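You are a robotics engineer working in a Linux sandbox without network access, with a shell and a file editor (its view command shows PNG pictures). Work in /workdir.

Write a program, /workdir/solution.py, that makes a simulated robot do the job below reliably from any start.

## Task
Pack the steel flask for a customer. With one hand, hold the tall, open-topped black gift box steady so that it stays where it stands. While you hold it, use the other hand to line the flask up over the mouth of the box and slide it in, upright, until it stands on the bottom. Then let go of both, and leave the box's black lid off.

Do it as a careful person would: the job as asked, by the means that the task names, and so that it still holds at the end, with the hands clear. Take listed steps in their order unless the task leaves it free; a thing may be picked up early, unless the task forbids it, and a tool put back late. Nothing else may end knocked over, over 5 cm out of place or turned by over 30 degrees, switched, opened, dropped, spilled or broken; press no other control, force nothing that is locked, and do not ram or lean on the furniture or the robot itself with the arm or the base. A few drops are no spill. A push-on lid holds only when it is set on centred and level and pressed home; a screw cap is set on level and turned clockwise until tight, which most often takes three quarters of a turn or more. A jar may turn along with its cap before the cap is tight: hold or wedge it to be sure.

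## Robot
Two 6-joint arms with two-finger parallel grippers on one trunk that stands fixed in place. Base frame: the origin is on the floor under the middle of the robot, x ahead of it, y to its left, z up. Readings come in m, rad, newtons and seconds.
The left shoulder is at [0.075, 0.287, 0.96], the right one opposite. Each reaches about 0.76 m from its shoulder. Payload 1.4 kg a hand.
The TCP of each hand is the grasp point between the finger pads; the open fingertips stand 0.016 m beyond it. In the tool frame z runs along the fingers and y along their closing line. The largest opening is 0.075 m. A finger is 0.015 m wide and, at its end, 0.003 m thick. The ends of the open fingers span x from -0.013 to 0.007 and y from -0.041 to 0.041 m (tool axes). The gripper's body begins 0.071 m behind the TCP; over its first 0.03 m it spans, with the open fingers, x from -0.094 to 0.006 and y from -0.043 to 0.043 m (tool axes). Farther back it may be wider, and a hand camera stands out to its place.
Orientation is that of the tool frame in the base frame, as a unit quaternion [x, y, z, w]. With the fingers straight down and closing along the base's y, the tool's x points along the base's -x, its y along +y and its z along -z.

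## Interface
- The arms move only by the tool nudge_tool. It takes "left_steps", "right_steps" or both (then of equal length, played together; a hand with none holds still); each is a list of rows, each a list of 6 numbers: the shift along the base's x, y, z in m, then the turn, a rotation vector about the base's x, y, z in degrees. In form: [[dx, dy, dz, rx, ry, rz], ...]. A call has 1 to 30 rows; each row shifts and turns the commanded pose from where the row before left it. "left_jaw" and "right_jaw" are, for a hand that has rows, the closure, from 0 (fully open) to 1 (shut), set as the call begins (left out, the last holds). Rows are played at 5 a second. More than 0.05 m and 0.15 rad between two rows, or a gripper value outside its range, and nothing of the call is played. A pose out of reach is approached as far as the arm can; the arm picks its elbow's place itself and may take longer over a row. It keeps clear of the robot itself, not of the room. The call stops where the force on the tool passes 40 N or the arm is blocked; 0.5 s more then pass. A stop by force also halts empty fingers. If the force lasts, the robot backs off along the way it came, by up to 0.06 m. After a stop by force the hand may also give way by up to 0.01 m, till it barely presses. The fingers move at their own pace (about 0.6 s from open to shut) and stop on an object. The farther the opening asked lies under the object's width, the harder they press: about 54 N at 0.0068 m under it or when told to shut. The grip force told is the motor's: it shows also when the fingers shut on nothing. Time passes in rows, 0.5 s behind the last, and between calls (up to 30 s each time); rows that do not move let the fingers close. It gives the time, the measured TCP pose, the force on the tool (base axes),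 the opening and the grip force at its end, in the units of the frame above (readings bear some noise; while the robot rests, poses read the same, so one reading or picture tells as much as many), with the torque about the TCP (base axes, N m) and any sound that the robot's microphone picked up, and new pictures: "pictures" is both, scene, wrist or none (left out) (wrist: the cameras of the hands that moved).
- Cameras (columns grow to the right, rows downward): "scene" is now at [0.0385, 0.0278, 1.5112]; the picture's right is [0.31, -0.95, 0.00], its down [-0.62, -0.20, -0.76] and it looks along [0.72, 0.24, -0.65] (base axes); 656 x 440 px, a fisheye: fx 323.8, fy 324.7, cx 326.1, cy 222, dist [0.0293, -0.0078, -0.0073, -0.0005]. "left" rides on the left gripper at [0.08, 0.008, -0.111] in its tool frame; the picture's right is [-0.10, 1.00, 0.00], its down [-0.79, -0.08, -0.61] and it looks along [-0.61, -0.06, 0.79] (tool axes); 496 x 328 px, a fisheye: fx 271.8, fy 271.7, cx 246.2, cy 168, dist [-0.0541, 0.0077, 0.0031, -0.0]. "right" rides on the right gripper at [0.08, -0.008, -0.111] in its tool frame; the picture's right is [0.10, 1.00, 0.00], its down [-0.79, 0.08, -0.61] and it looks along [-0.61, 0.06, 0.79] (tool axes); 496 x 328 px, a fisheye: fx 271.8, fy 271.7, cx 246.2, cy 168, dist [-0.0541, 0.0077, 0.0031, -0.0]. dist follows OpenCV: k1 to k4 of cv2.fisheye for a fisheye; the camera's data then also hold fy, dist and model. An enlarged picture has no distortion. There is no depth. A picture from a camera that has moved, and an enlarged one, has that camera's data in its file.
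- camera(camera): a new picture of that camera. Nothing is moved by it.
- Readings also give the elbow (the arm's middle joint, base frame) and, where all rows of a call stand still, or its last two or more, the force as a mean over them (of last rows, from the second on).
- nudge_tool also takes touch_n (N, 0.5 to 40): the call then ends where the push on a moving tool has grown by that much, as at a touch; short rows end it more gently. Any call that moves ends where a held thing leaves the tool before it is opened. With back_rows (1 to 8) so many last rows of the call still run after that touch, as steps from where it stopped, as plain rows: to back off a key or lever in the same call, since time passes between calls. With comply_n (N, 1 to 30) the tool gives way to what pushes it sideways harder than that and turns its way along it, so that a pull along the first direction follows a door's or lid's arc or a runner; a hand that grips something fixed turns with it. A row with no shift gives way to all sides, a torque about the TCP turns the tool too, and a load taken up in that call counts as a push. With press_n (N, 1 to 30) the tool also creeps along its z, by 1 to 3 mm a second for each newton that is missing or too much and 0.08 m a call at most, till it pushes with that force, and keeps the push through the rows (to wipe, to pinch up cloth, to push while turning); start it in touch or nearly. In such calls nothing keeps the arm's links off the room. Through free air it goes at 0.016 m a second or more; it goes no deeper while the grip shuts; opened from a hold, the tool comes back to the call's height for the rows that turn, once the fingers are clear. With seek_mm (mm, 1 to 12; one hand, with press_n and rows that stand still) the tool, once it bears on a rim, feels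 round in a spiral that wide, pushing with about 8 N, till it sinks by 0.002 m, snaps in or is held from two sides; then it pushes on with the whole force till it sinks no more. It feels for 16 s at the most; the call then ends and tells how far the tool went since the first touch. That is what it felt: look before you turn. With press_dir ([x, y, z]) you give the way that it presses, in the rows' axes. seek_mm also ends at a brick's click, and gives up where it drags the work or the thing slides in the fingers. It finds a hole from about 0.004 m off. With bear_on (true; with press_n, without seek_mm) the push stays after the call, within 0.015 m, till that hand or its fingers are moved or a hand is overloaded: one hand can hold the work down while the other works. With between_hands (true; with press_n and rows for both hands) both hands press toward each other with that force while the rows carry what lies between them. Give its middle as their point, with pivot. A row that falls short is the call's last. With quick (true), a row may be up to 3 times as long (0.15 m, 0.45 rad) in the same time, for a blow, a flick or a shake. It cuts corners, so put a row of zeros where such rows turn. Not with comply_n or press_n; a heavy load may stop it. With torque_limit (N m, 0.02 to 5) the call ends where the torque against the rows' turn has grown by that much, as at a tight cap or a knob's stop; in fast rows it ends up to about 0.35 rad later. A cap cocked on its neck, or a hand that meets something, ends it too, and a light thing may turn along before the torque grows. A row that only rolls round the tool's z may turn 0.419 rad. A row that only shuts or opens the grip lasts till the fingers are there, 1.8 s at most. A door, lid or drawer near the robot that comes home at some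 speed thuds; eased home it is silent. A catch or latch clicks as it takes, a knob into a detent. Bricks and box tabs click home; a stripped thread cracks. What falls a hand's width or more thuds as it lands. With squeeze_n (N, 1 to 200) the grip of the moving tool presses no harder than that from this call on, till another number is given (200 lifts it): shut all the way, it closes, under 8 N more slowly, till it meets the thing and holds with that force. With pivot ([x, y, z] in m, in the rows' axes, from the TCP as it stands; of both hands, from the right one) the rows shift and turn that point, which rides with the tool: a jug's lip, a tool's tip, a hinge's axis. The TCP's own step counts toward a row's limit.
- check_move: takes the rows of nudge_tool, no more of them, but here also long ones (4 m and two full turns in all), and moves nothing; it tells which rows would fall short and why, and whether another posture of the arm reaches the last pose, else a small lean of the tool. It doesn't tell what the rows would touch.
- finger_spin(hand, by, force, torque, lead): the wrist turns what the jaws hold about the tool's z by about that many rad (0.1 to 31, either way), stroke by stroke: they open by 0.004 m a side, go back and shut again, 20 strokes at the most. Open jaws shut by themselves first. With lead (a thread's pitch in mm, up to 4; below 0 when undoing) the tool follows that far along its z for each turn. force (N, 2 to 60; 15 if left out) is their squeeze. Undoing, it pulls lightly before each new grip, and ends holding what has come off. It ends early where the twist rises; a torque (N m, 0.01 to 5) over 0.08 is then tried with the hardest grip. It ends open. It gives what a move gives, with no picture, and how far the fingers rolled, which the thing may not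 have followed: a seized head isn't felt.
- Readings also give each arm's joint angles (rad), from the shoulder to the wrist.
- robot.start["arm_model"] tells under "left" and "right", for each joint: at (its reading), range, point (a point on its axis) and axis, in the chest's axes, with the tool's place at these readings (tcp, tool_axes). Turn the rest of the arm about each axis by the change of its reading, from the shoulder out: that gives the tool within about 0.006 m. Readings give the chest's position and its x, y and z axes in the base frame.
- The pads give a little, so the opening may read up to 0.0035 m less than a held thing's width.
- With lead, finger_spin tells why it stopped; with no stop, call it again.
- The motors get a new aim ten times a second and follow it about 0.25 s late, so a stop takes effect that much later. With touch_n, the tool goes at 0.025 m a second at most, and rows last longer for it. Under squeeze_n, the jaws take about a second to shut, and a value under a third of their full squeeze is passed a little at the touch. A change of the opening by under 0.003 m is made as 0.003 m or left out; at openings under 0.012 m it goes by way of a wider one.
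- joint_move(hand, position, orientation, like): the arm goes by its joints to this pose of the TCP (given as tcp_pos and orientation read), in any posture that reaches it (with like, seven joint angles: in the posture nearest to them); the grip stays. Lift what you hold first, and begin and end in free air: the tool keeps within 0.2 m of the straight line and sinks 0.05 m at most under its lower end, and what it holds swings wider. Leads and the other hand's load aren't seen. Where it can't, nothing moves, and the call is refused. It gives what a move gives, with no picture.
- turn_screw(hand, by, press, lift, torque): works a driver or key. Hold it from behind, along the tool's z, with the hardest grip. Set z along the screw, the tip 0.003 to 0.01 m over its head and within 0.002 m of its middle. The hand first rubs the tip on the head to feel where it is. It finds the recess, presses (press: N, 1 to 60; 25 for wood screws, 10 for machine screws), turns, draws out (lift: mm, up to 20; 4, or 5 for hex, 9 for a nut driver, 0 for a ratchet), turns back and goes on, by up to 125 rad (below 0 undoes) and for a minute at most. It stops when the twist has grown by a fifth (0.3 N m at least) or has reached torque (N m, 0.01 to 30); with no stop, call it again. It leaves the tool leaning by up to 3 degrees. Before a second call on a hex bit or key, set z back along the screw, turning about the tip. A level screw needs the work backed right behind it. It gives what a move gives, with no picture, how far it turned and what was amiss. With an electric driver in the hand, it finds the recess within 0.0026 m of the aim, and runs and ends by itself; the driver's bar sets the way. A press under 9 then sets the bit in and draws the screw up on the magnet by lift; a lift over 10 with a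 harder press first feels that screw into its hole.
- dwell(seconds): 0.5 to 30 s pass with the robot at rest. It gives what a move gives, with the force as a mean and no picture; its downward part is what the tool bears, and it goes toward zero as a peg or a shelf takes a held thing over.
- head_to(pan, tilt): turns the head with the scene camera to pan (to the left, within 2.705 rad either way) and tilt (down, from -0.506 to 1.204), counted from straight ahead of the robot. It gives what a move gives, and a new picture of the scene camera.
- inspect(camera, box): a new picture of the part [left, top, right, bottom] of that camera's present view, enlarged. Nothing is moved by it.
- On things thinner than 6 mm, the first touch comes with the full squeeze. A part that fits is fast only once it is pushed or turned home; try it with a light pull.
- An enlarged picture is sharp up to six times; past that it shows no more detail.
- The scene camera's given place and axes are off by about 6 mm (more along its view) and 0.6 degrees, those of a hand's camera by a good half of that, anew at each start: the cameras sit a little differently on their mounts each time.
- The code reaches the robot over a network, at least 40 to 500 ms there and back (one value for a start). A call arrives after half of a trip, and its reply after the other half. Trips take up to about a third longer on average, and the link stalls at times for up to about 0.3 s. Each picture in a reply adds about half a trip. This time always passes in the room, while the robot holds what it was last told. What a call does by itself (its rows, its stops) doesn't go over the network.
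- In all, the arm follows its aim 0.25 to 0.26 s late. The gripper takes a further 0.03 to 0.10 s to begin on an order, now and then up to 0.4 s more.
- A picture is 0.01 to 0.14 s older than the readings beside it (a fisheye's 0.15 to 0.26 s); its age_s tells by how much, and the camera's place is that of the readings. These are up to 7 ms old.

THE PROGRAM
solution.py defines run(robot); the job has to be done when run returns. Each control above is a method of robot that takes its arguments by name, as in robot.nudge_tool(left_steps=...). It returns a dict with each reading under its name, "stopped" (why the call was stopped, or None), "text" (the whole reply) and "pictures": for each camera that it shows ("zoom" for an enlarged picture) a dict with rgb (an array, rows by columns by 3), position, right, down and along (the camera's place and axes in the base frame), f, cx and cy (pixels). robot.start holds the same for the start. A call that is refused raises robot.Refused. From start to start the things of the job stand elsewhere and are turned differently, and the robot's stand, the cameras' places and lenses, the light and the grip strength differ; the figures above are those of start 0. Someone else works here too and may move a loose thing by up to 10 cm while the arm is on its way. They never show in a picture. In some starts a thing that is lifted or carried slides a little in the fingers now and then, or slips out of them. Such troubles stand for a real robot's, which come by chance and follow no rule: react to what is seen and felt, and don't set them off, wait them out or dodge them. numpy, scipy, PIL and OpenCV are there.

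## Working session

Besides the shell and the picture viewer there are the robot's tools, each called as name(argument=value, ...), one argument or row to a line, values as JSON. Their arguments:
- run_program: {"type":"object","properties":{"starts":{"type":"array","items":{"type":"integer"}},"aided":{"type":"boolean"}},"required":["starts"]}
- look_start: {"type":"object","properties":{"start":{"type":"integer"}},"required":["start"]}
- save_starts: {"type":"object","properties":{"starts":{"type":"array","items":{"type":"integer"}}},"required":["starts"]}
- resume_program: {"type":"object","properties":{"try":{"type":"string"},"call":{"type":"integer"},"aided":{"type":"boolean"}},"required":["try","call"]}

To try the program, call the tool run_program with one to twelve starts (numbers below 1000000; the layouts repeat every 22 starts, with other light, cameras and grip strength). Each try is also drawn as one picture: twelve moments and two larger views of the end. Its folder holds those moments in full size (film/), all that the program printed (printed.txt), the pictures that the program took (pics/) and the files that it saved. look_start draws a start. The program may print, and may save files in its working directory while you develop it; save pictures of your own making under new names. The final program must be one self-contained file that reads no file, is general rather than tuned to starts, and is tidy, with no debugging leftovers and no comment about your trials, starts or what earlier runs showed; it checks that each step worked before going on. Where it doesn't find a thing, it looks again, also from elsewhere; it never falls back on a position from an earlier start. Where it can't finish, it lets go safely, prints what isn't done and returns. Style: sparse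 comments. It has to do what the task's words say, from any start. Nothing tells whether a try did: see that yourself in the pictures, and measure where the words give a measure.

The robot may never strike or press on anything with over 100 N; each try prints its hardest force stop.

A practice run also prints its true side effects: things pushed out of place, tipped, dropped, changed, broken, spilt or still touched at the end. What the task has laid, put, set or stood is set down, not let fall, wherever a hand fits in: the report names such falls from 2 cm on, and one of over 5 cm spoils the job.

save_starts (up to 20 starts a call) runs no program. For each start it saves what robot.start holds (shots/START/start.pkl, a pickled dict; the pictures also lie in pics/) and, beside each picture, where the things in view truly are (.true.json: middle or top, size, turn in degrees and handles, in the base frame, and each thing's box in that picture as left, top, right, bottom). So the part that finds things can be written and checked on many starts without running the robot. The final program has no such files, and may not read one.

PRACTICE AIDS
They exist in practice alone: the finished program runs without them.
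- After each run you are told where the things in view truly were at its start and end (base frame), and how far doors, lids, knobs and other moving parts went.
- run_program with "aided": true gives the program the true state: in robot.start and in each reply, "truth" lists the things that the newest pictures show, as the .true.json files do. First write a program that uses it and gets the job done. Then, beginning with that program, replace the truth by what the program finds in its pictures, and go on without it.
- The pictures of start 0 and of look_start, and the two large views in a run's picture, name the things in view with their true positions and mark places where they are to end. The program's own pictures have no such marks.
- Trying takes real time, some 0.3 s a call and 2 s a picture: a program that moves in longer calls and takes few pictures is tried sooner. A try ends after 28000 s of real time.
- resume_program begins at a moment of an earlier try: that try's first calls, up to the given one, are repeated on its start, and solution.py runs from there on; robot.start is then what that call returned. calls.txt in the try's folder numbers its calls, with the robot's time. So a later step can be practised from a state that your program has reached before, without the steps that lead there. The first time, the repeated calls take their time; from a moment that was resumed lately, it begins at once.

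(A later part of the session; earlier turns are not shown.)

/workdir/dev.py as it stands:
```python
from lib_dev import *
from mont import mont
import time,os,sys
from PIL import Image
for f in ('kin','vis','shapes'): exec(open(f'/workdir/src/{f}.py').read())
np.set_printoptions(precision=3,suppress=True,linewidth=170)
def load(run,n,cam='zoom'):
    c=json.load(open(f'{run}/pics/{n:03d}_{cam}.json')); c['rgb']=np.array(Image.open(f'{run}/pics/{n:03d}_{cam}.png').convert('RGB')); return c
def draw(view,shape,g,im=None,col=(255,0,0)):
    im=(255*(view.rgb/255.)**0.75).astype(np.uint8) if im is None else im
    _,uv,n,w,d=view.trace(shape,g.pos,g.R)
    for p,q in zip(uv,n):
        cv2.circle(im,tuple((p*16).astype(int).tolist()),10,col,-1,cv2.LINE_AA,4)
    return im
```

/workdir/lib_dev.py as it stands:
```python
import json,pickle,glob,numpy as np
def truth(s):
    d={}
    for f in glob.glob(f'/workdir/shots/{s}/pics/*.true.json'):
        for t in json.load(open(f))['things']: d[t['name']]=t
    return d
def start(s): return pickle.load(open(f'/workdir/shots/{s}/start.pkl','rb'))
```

View /workdir/pics/m1.png

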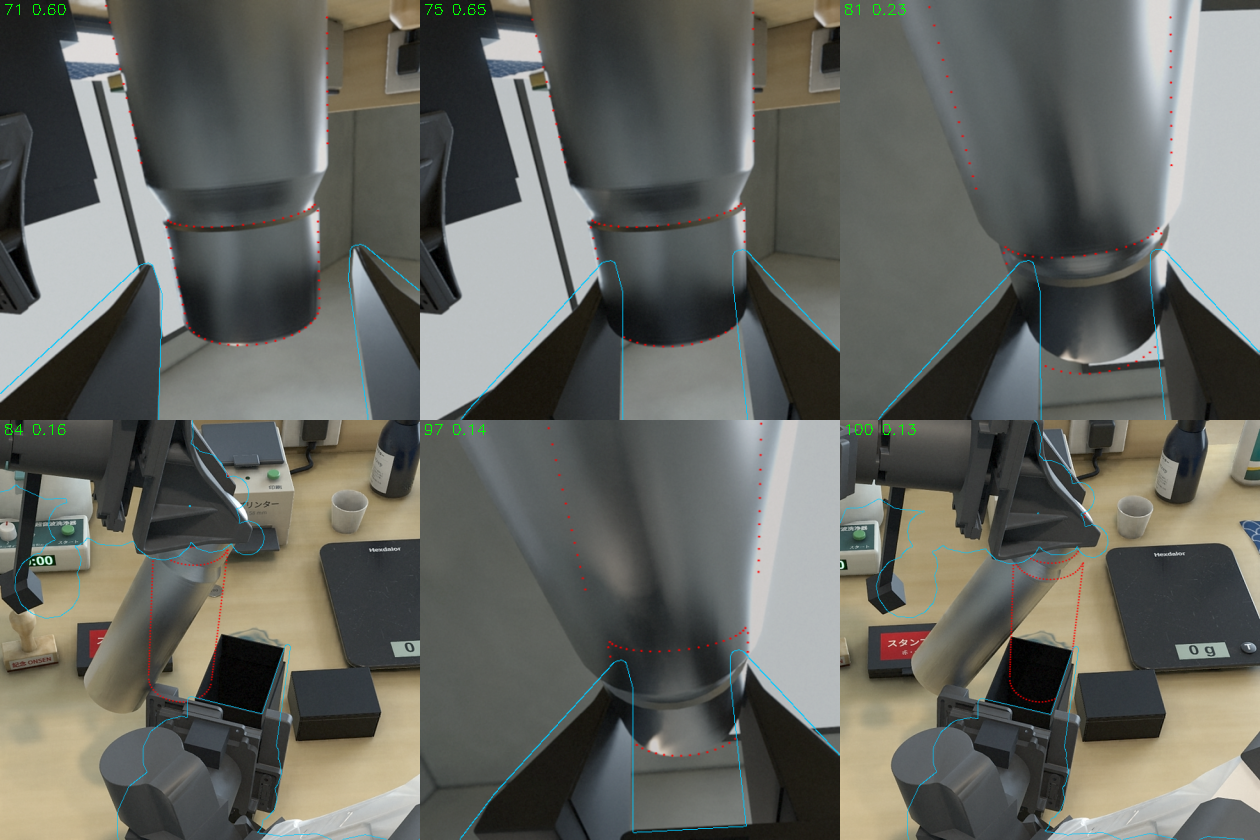

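View /workdir/pics/m.png

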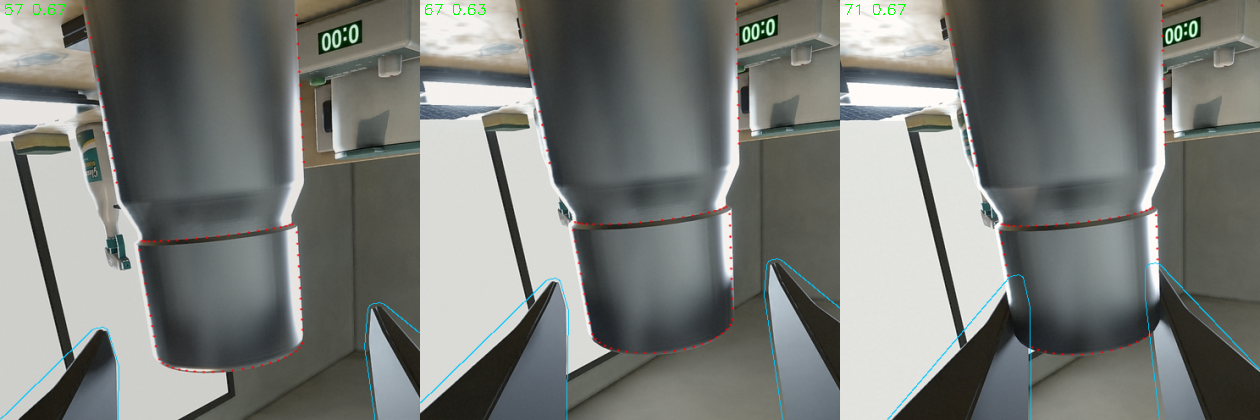

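```bash
cd /workdir
for s in 0 6 13; do echo == $s; python3 show.py 007_start$s mtn 70 300 | cut -c1-110; done; python3 - <<'E'
from lib_dev import *
m=start(0)['arm_model']['left']
for k in m: print(k,m[k])
E
```

```text
== 0
71 58s L grip [425 184 984] lag [-1 1 -3] F [-2 0 -1] w46.1 
75 60s L pack [423 183 1002] lag [-3 0 -15] F [-1 1 -5] w46.1 
77 64s L pack [567 -135 1164] lag [-0 2 -15] F [-9 8 -6] w46.1 
80    TRUE box [620 -170 891] -100.0 0 flask rel [21.7 55.6 1.0] 3
86    rel by=scene foot=[19.7 48.3 11.9] tilt=[1.6 2.2]
87    rel by=side foot=[19.5 52.2 11.7] tilt=[1.6 2.2]
89 67s L settle [602 -159 1166] lag [-2 -1 -12] F [-6 5 -3] w46.1 
91 68s L settle [603 -159 1166] lag [-2 -4 -8] F [-1 0 -1] w46.1 
93 69s L settle [605 -157 1160] lag [-1 -4 -11] F [3 -3 2] w46.1 
96    TRUE box [620 -170 891] -100.0 0 flask rel [2.2 10.5 -5.0] 6
102    rel by=scene foot=[-2.9 3.1 3.6] tilt=[3.5 5.1]
103    rel by=side foot=[-1.5 3.0 3.5] tilt=[3.4 5.3]
105 71s L settle [608 -156 1165] lag [-1 -2 -12] F [-5 4 -2] w46.1 
107 72s L settle [607 -157 1167] lag [-2 -2 -11] F [4 -2 1] w46.1 
110    TRUE box [620 -170 891] -100.0 0 flask rel [3.4 9.7 3.0] 6
116    rel by=scene foot=[0.1 3.9 7.8] tilt=[3.2 4.7]
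117    rel by=side foot=[-0.4 1.2 8.1] tilt=[3.2 5.1]
119 75s L pack [612 -160 1147] lag [-2 -2 -12] F [-3 1 -1] w46.1 
122    TRUE box [620 -170 891] -100.0 0 flask rel [1.1 5.3 -17.0] 5
128    rel by=scene foot=[-0.7 1.3 -12.7] tilt=[2.2 4.3]
129    rel by=side foot=[-0.6 -1.2 -12.5] tilt=[2.2 4.5]
131 78s L pack [626 -166 1100] lag [-2 -1 -12] F [-4 3 -2] w46.1 
134    TRUE box [620 -170 891] -100.0 0 flask rel [1.3 -1.8 -64.0] 1
140    rel by=scene foot=[3.0 1.0 -60.5] tilt=[-1.2 0.4]
141    rel by=side foot=[5.4 -2.7 -60.4] tilt=[-1.3 0.6]
143 82s L pack [627 -167 1026] lag [-1 -1 -26] F [5 -4 -1] w46.1 
146    TRUE box [620 -170 891] -100.0 0 flask rel [0.3 -2.0 -139.0] 1
152    rel by=scene foot=[1.8 1.7 -133.0] tilt=[-1.0 -0.8]
153    rel by=side foot=[3.2 -0.4 -139.4] tilt=[-1.0 -0.8]
155 85s L pack [626 -166 1009] lag [-3 -1 -16] F [2 -3 0] w46.1 
158    TRUE box [620 -170 891] -100.0 0 flask rel [-0.5 -3.1 -156.0] 0
164    rel by=scene foot=[-1.9 -3.7 -146.9] tilt=[0.4 0.9]
165    rel by=side foot=[3.1 -5.0 -153.9] tilt=[0.4 0.9]
167 88s L pack [627 -166 992] lag [-2 -2 -2] F [1 -2 2] w46.1 
170    TRUE box [620 -170 891] -100.0 0 flask rel [-1.4 -3.3 -172.0] 1
176    rel by=scene foot=[-5.7 -8.9 -159.1] tilt=[1.3 1.5]
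177    rel by=side foot=[-6.1 -10.7 -159.1] tilt=[1.3 1.5]
179 91s L open [627 -166 996] lag [-2 -2 2] F [0 -1 1] w53.0 
181 92s L pack [628 -166 1017] lag [-0 -2 -17] F [-0 -0 -3] w53.0 
183 95s R open [613 -205 948] lag [2 -3 -5] F [1 -1 -1] w74.6 
185 96s R pack [596 -248 952] lag [0 1 -2] F [-2 2 0] w74.6 
== 6
71 58s L settle [475 53 982] lag [-4 1 1] F [-4 2 -1] w75.1 
73 59s L settle [476 53 978] lag [-3 2 -0] F [-3 1 0] w75.1 
75 60s L settle [476 52 978] lag [-2 2 -2] F [-2 2 -1] w75.1 
77 61s L settle [476 52 979] lag [-1 2 -2] F [-0 1 -0] w75.1 
81 64s L grip [476 52 979] lag [-2 2 -2] F [-1 1 -1] w45.9 
85 66s L pack [475 54 990] lag [-5 3 -21] F [0 -0 -4] w45.9 
87 69s L pack [481 -15 1170] lag [-5 2 -13] F [-3 3 -5] w45.9 
90    TRUE box [503 -49 888] 80.0 0 flask rel [31.4 35.0 14.0] 4
96    rel by=scene foot=[34.2 40.3 17.0] tilt=[-2.0 -3.3]
97    rel by=side foot=[34.1 41.0 17.1] tilt=[-2.0 -3.3]
99 72s L settle [507 -46 1161] lag [-3 4 -16] F [0 1 -0] w45.9 
101 73s L settle [506 -49 1162] lag [-3 4 -17] F [-3 4 -5] w45.9 
103 74s L settle [507 -50 1165] lag [-1 3 -16] F [2 -0 0] w45.9 
106    TRUE box [503 -49 888] 80.0 0 flask rel [-0.6 -2.1 8.0] 0
112    rel by=scene foot=[-0.8 -2.0 10.3] tilt=[0.1 0.0]
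113    rel by=side foot=[-0.8 -1.7 10.3] tilt=[0.1 0.1]
115 76s L settle [507 -50 1165] lag [0 2 -16] F [1 -1 -0] w45.9 
118    TRUE box [503 -49 888] 80.0 0 flask rel [-0.6 -2.1 8.0] 0
124    rel by=scene foot=[-0.9 -2.3 10.1] tilt=[-0.0 -0.1]
125    rel by=side foot=[-0.7 -1.6 10.1] tilt=[-0.1 0.0]
127 79s L pack [506 -50 1137] lag [1 1 -22] F [4 -2 1] w45.9 
130    TRUE box [503 -49 888] 80.0 0 flask rel [0.0 0.0 -21.0] 1
136    rel by=scene foot=[-0.2 1.7 -17.5] tilt=[-0.4 -0.7]
137    rel by=side foot=[0.2 1.9 -17.5] tilt=[-0.4 -0.6]
139 83s L pack [503 -52 1095] lag [-0 2 -21] F [7 -6 1] w45.9 
142    TRUE box [503 -49 888] 80.0 0 flask rel [-2.5 2.6 -63.0] 0
148    rel by=scene foot=[-2.6 3.1 -59.3] tilt=[-0.2 -0.2]
149    rel by=side foot=[-1.9 3.6 -59.3] tilt=[-0.2 -0.1]
151 87s L pack [501 -52 1048] lag [-3 3 -8] F [1 0 1] w45.9 
154    TRUE box [503 -49 888] 80.0 0 flask rel [-3.3 1.4 -109.0] 2
160    rel by=scene foot=[-5.6 1.0 -106.9] tilt=[1.1 0.8]
161    rel by=side foot=[-4.7 3.7 -108.2] tilt=[1.0 0.7]
163 91s L pack [504 -53 996] lag [-4 4 -8] F [-0 0 0] w45.9 
166    TRUE box [503 -49 888] 80.0 0 flask rel [-3.1 0.5 -161.0] 1
172    rel by=scene foot=[2.0 0.3 -160.1] tilt=[0.2 0.5]
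173    rel by=side foot=[0.4 0.5 -157.9] tilt=[0.2 0.5]
175 94s L pack [506 -56 983] lag [-3 5 -3] F [-0 0 2] w45.9 
178    TRUE box [503 -49 888] 80.0 0 flask rel [-5.7 -2.0 -174.0] 1
184    rel by=scene foot=[-1.7 -2.8 -173.5] tilt=[0.6 0.7]
185    rel by=side foot=[-1.7 -2.8 -173.5] tilt=[0.6 0.7]
187 97s L open [507 -57 985] lag [-2 4 -1] F [-3 2 1] w53.0 
189 99s L pack [509 -59 1017] lag [1 2 -9] F [0 -0 -2] w53.0 
191 101s R open [493 -76 954] lag [2 -4 3] F [-2 -2 1] w75.1 
193 102s R pack [484 -120 946] lag [2 1 -5] F [4 -0 -1] w75.1 
== 13
71 56s L pack [325 118 1004] lag [-3 2 -16] F [-0 -1 -4] w45.7 
73 60s L pack [463 -34 1174] lag [-2 3 -11] F [-5 4 -4] w45.7 
76    TRUE box [493 -65 881] 64.0 0 flask rel [21.4 40.5 13.0] 3
82    rel by=scene foot=[22.1 47.9 17.6] tilt=[-1.0 -2.6]
83    rel by=side foot=[20.7 53.9 17.8] tilt=[-0.9 -2.9]
85 62s L settle [490 -68 1163] lag [-2 4 -16] F [-4 4 -3] w45.7 
87 63s L settle [492 -70 1168] lag [-1 2 -16] F [-4 3 -3] w45.7 
89 64s L settle [491 -70 1168] lag [-0 1 -15] F [-1 0 -2] w45.7 
92    TRUE box [493 -65 881] 64.0 0 flask rel [0.4 -5.4 6.0] 0
98    rel by=scene foot=[-0.7 -2.7 10.6] tilt=[-0.2 0.0]
99    rel by=side foot=[-0.9 -4.6 10.6] tilt=[-0.2 0.1]
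101 66s L settle [491 -69 1160] lag [3 -1 -23] F [4 -3 1] w45.7 
103 67s L settle [488 -67 1169] lag [2 -1 -21] F [3 -1 -0] w45.7 
105 68s L settle [487 -66 1166] lag [2 -0 -22] F [4 -3 1] w45.7 
108    TRUE box [493 -65 881] 64.0 0 flask rel [-0.4 0.9 4.0] 1
114    rel by=scene foot=[-1.4 2.8 7.5] tilt=[0.1 -0.3]
115    rel by=side foot=[-2.0 1.9 7.5] tilt=[0.1 -0.3]
117 70s L pack [488 -66 1147] lag [1 -1 -22] F [4 -3 0] w45.7 
120    TRUE box [493 -65 881] 64.0 0 flask rel [-0.4 0.9 -15.0] 1
126    rel by=scene foot=[-1.1 2.2 -11.3] tilt=[0.1 -0.9]
127    rel by=side foot=[-2.1 1.9 -11.3] tilt=[0.2 -0.9]
129 74s L pack [486 -66 1100] lag [-1 0 -20] F [3 -2 0] w45.7 
132    TRUE box [493 -65 881] 64.0 0 flask rel [0.0 0.0 -62.0] 0
138    rel by=scene foot=[-0.4 2.5 -57.6] tilt=[0.0 -0.2]
139    rel by=side foot=[1.2 1.2 -57.6] tilt=[-0.0 -0.1]
141 78s L pack [485 -68 1049] lag [-2 3 -9] F [1 0 0] w45.7 
144    TRUE box [493 -65 881] 64.0 0 flask rel [-0.0 -2.2 -113.0] 2
150    rel by=scene foot=[-0.7 0.1 -109.8] tilt=[-0.0 0.8]
151    rel by=side foot=[-2.3 -2.0 -114.5] tilt=[-0.1 0.9]
153 81s L pack [487 -69 1004] lag [-3 3 -9] F [0 0 1] w45.7 
156    TRUE box [493 -65 881] 64.0 0 flask rel [-0.9 -2.7 -158.0] 1
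162    rel by=scene foot=[-12.8 3.1 -164.2] tilt=[0.2 0.1]
163    rel by=side foot=[-17.6 12.5 -160.2] tilt=[0.3 0.1]
165 84s L pack [491 -63 992] lag [-7 -1 -6] F [-1 1 1] w45.7 
168    TRUE box [493 -66 881] 64.0 0 flask rel [3.6 -2.7 -169.0] 1
174    rel by=scene foot=[-8.7 0.1 -176.0] tilt=[0.6 0.5]
175    rel by=side foot=[-8.7 0.1 -176.0] tilt=[0.6 0.5]
177 87s L open [494 -64 997] lag [-5 -2 -1] F [-1 -0 1] w52.7 
179 88s L pack [497 -65 1029] lag [-2 -2 -9] F [-1 -1 -2] w52.7 
181 90s R open [487 -88 929] lag [1 -1 -1] F [-0 -0 -2] w75.1 
183 92s R pack [466 -132 927] lag [2 0 -3] F [4 1 -1] w75.1 
at [0.72396, 0.20403, 0.0, 1.5022, 1.42977, 1.56416, 0.72292]
range [[-2.58309, 3.01942], [-1.53589, 2.05949], [0.0, 0.0], [0.03491, 3.05433], [-1.53589, 1.53589], [0.03491, 3.10669], [-2.05949, 2.05949]]
point [[0.06, 0.3, -0.0409], [0.075, 0.2867, 0.0], [0.075, 0.2867, 0.0], [0.1151, 0.2513, 0.2585], [0.303, 0.0851, 0.2849], [0.3329, 0.0587, 0.2111], [0.3033, 0.0846, 0.1756]]
axis [[0.0, 0.0, -1.0], [0.6624, 0.7492, 0.0], [0.0, 0.0, 0.0], [0.6624, 0.7492, 0.0], [0.6624, 0.7492, 0.0], [0.7492, -0.6623, 0.0056], [0.0003, 0.0087, 1.0]]
slides [False, False, False, False, False, False, False]
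tcp [0.2593, 0.0835, 0.0446]
tool_axes [[-1.0, 0.0011, 0.0003], [0.0011, 1.0, -0.0087], [-0.0003, -0.0087, -1.0]]
```

```bash
cd /workdir && cat t9.py dev.py lib_dev.py mont.py; python3 t9.py
```

```text
from dev import *
exec(open('src/arm.py').read()); exec(open('src/plan.py').read())
class R: start=start(0)
rig=Rig(R); K,H=rig.left,rig.right
for s in range(22):
    t0=time.time()
    T=truth(s); P=lambda n,h:Pose(np.array(T[n]['centre'])+UP*h/2,turn(UP*T[n]['yaw']*DEG)) if n in T else None
    box,flask,lid=P('tall gift box',.176),P('steel flask',.186),P('black box lid',.043)
    out=f'{s} by {(T["tall gift box"]["yaw"]+60)%180-60:.0f}'
    packs=pack_options(K,box,flask); c,h=best_hold(H,packs,box,flask,lid); balls=H.balls(H.reach(box*h.grip),0.066)
    c2,p=best_packing(packs,balls); c3,y=best_pick(K,flask,box,p,balls)
    gap=ball_gap(K.balls(K.reach(p.tool(box.pos,.174)),0.058)[8:],balls)
    out+=f' | c {c:.1f} skew {h.skew/DEG:.0f} p {h.pitch/DEG:.0f} d {h.depth} pack {c2:.1f} y{p.yaw/DEG:.0f} p{p.pitch/DEG:.0f} l{p.lean/DEG:.0f} s{p.swing/DEG:.0f} gap {gap*1000:.0f} pick {c3:.1f}'
    print(out,f'{time.time()-t0:.0f}s')
from lib_dev import *
from mont import mont
import time,os,sys
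from PIL import Image
for f in ('kin','vis','shapes'): exec(open(f'/workdir/src/{f}.py').read())
np.set_printoptions(precision=3,suppress=True,linewidth=170)
def load(run,n,cam='zoom'):
    c=json.load(open(f'{run}/pics/{n:03d}_{cam}.json')); c['rgb']=np.array(Image.open(f'{run}/pics/{n:03d}_{cam}.png').convert('RGB')); return c
def draw(view,shape,g,im=None,col=(255,0,0)):
    im=(255*(view.rgb/255.)**0.75).astype(np.uint8) if im is None else im
    _,uv,n,w,d=view.trace(shape,g.pos,g.R)
    for p,q in zip(uv,n):
        cv2.circle(im,tuple((p*16).astype(int).tolist()),10,col,-1,cv2.LINE_AA,4)
    return im
import json,pickle,glob,numpy as np
def truth(s):
    d={}
    for f in glob.glob(f'/workdir/shots/{s}/pics/*.true.json'):
        for t in json.load(open(f))['things']: d[t['name']]=t
    return d
def start(s): return pickle.load(open(f'/workdir/shots/{s}/start.pkl','rb'))
import sys
from PIL import Image
def mont(ims,out,W=1400):
    ims=[Image.open(f) if isinstance(f,str) else (f if hasattr(f,'paste') else Image.fromarray(f)) for f in ims]
    x=y=h=0;pos=[];w=0
    for im in ims:
        if x+im.width>W: x=0;y+=h;h=0
        pos.append((x,y));x+=im.width;h=max(h,im.height);w=max(w,x)
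    M=Image.new('RGB',(w,y+h))
    for im,p in zip(ims,pos): M.paste(im,p)
    M.save(out)
if __name__=='__main__': mont(sys.argv[1:],'/workdir/pics/m.png')
0 by 81 | c 5.0 skew -9 p 16 d 0.03 pack 3.9 y0 p0 l6 s0 gap 56 pick 0.3 2s
1 by 52 | c 0.3 skew 0 p 16 d 0.03 pack 0.3 y-15 p15 l0 s0 gap 31 pick 0.0 1s
2 by 70 | c 0.0 skew 0 p 16 d 0.03 pack 0.1 y0 p15 l0 s0 gap 63 pick 0.0 1s
3 by -18 | c 2.6 skew 0 p 8 d 0.06 pack 1.5 y-45 p10 l0 s-15 gap 36 pick 0.0 1s
4 by 41 | c 0.4 skew 0 p 16 d 0.03 pack 0.5 y-30 p15 l0 s0 gap 38 pick 0.0 1s
5 by 70 | c 0.0 skew 0 p 16 d 0.03 pack 0.0 y0 p15 l0 s0 gap 46 pick 0.0 1s
6 by 80 | c 0.0 skew 0 p 16 d 0.03 pack 0.0 y0 p15 l0 s0 gap 58 pick 0.2 1s
7 by 2 | c 1.5 skew 0 p 16 d 0.03 pack 1.6 y-45 p15 l0 s-15 gap 38 pick 0.0 1s
8 by -15 | c 2.2 skew 9 p 8 d 0.03 pack 0.9 y-60 p10 l0 s0 gap 36 pick 0.0 1s
9 by 60 | c 0.0 skew 0 p 16 d 0.03 pack 0.0 y0 p15 l0 s0 gap 50 pick 0.0 1s
10 by -40 | c 4.4 skew 17 p 16 d 0.06 pack 1.3 y-45 p15 l0 s-15 gap 29 pick 0.0 1s
11 by 0 | c 1.2 skew 0 p 16 d 0.03 pack 1.3 y-45 p15 l0 s-15 gap 39 pick 0.0 1s
12 by -3 | c 4.6 skew 9 p 24 d 0.03 pack 3.1 y-15 p10 l6 s-15 gap 28 pick 0.0 1s
13 by 64 | c 0.2 skew 0 p 16 d 0.03 pack 0.2 y0 p15 l0 s0 gap 42 pick 0.2 1s
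14 by 56 | c 0.0 skew 0 p 16 d 0.03 pack 0.0 y0 p15 l0 s0 gap 39 pick 0.0 1s
15 by -7 | c 0.5 skew 0 p 16 d 0.03 pack 0.5 y-45 p15 l0 s0 gap 33 pick 0.0 1s
16 by 51 | c 0.5 skew 0 p 16 d 0.03 pack 0.6 y-15 p10 l0 s0 gap 57 pick 0.1 1s
17 by 45 | c 0.2 skew 0 p 16 d 0.03 pack 0.2 y-15 p15 l0 s0 gap 36 pick 0.0 1s
18 by 12 | c 0.7 skew 0 p 24 d 0.03 pack 0.6 y-45 p15 l0 s0 gap 45 pick 0.0 1s
19 by -11 | c 1.0 skew 0 p 16 d 0.03 pack 1.2 y-60 p10 l0 s0 gap 39 pick 0.0 1s
20 by 56 | c 0.0 skew 0 p 16 d 0.03 pack 0.0 y0 p15 l0 s0 gap 47 pick 0.0 1s
21 by 43 | c 0.3 skew 0 p 16 d 0.03 pack 0.4 y-30 p15 l0 s0 gap 35 pick 0.0 1s
```

```bash
cd /workdir && python3 - <<'E'
from lib_dev import *
np.set_printoptions(precision=3,suppress=True)
for s in range(24):
    S=start(s);T=truth(s)
    print(s,np.array(S['left_tcp_pos']),np.array(S['right_tcp_pos']),*[np.array(T[n]['centre'][:2]) if n in T else None for n in('steel flask','tall gift box','black box lid')])
T=truth(3)
for n,t in T.items(): print(n,t['centre'],t['size'])
import collections
near=collections.defaultdict(list)
for s in range(22):
    for n,t in truth(s).items():
        if 'centre' in t: near[n].append(t['centre'])
for n,v in near.items(): print(n,len(v),np.min(v,0),np.max(v,0))
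E
```

```text
0 [0.259 0.084 1.004] [ 0.278 -0.184  1.004] [0.429 0.184] [ 0.619 -0.17 ] [ 0.546 -0.275]
1 [0.286 0.172 1.002] [ 0.266 -0.056  1.003] [0.523 0.228] [0.566 0.037] [ 0.592 -0.159]
2 [0.269 0.05  1.02 ] [ 0.326 -0.222  0.999] [0.382 0.002] [ 0.408 -0.16 ] [ 0.503 -0.231]
3 [0.291 0.16  0.996] [ 0.271 -0.45   0.992] [0.452 0.195] [ 0.5   -0.054] None
4 [0.304 0.14  0.993] [ 0.312 -0.119  0.994] [0.388 0.106] [0.586 0.007] [ 0.596 -0.174]
5 [0.291 0.164 1.002] [ 0.309 -0.128  1.002] [0.514 0.16 ] [ 0.506 -0.036] [ 0.537 -0.249]
6 [0.258 0.091 1.   ] [ 0.289 -0.167  1.001] [0.475 0.052] [ 0.503 -0.049] [ 0.639 -0.235]
7 [0.303 0.141 1.   ] [ 0.306 -0.142  1.002] [0.574 0.059] [ 0.501 -0.045] [ 0.493 -0.286]
8 [0.295 0.158 1.   ] [ 0.261 -0.08   1.   ] [0.454 0.196] [0.446 0.008] [ 0.55  -0.219]
9 [0.306 0.132 0.997] [ 0.25  -0.477  0.995] [0.452 0.191] [ 0.422 -0.143] [ 0.507 -0.25 ]
10 [0.294 0.159 1.006] [ 0.305 -0.135  1.006] [0.421 0.213] [ 0.405 -0.056] [ 0.555 -0.271]
11 [0.26  0.085 0.996] [ 0.305 -0.137  0.996] [0.568 0.065] [ 0.451 -0.044] [ 0.537 -0.28 ]
12 [0.27  0.047 0.994] [ 0.201 -0.521  0.992] [0.528 0.136] [ 0.411 -0.296] [ 0.539 -0.341]
13 [0.316 0.113 0.995] [ 0.306 -0.129  0.993] [0.335 0.12 ] [ 0.494 -0.066] [ 0.508 -0.255]
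14 [0.307 0.127 1.008] [ 0.263 -0.459  1.006] [0.386 0.156] [ 0.421 -0.07 ] [ 0.5   -0.278]
15 [0.261 0.077 0.999] [ 0.325 -0.223  0.998] [0.43  0.125] [ 0.336 -0.153] [ 0.488 -0.284]
16 [0.266 0.069 1.011] [ 0.337 -0.263  1.01 ] [0.371 0.136] [ 0.46  -0.183] [ 0.582 -0.23 ]
17 [0.282 0.18  1.007] [ 0.286 -0.425  1.004] [0.487 0.215] [0.425 0.007] [ 0.583 -0.212]
18 [0.266 0.059 0.999] [ 0.243 -0.479  1.02 ] [0.493 0.134] [ 0.349 -0.128] [ 0.54  -0.247]
19 [0.258 0.094 0.998] [ 0.288 -0.168  0.997] [0.535 0.119] [ 0.369 -0.088] [ 0.526 -0.275]
20 [0.29  0.168 1.008] [ 0.266 -0.457  1.006] [0.402 0.244] [ 0.373 -0.108] [ 0.532 -0.232]
21 [0.322 0.23  1.003] [ 0.299 -0.4    1.001] [0.453 0.305] [0.55  0.072] [ 0.574 -0.179]
22 [0.262 0.081 1.008] [ 0.279 -0.183  1.007] [0.429 0.184] [ 0.619 -0.17 ] [ 0.546 -0.275]
23 [0.288 0.172 1.01 ] [ 0.26  -0.079  1.01 ] [0.523 0.228] [0.566 0.037] [ 0.592 -0.159]
tall gift box [0.5, -0.054, 0.883] [0.085, 0.064, 0.176]
steel flask [0.452, 0.195, 0.888] [0.052, 0.052, 0.186]Traceback (most recent call last):
  File "<stdin>", line 7, in <module>
KeyError: 'centre'
```

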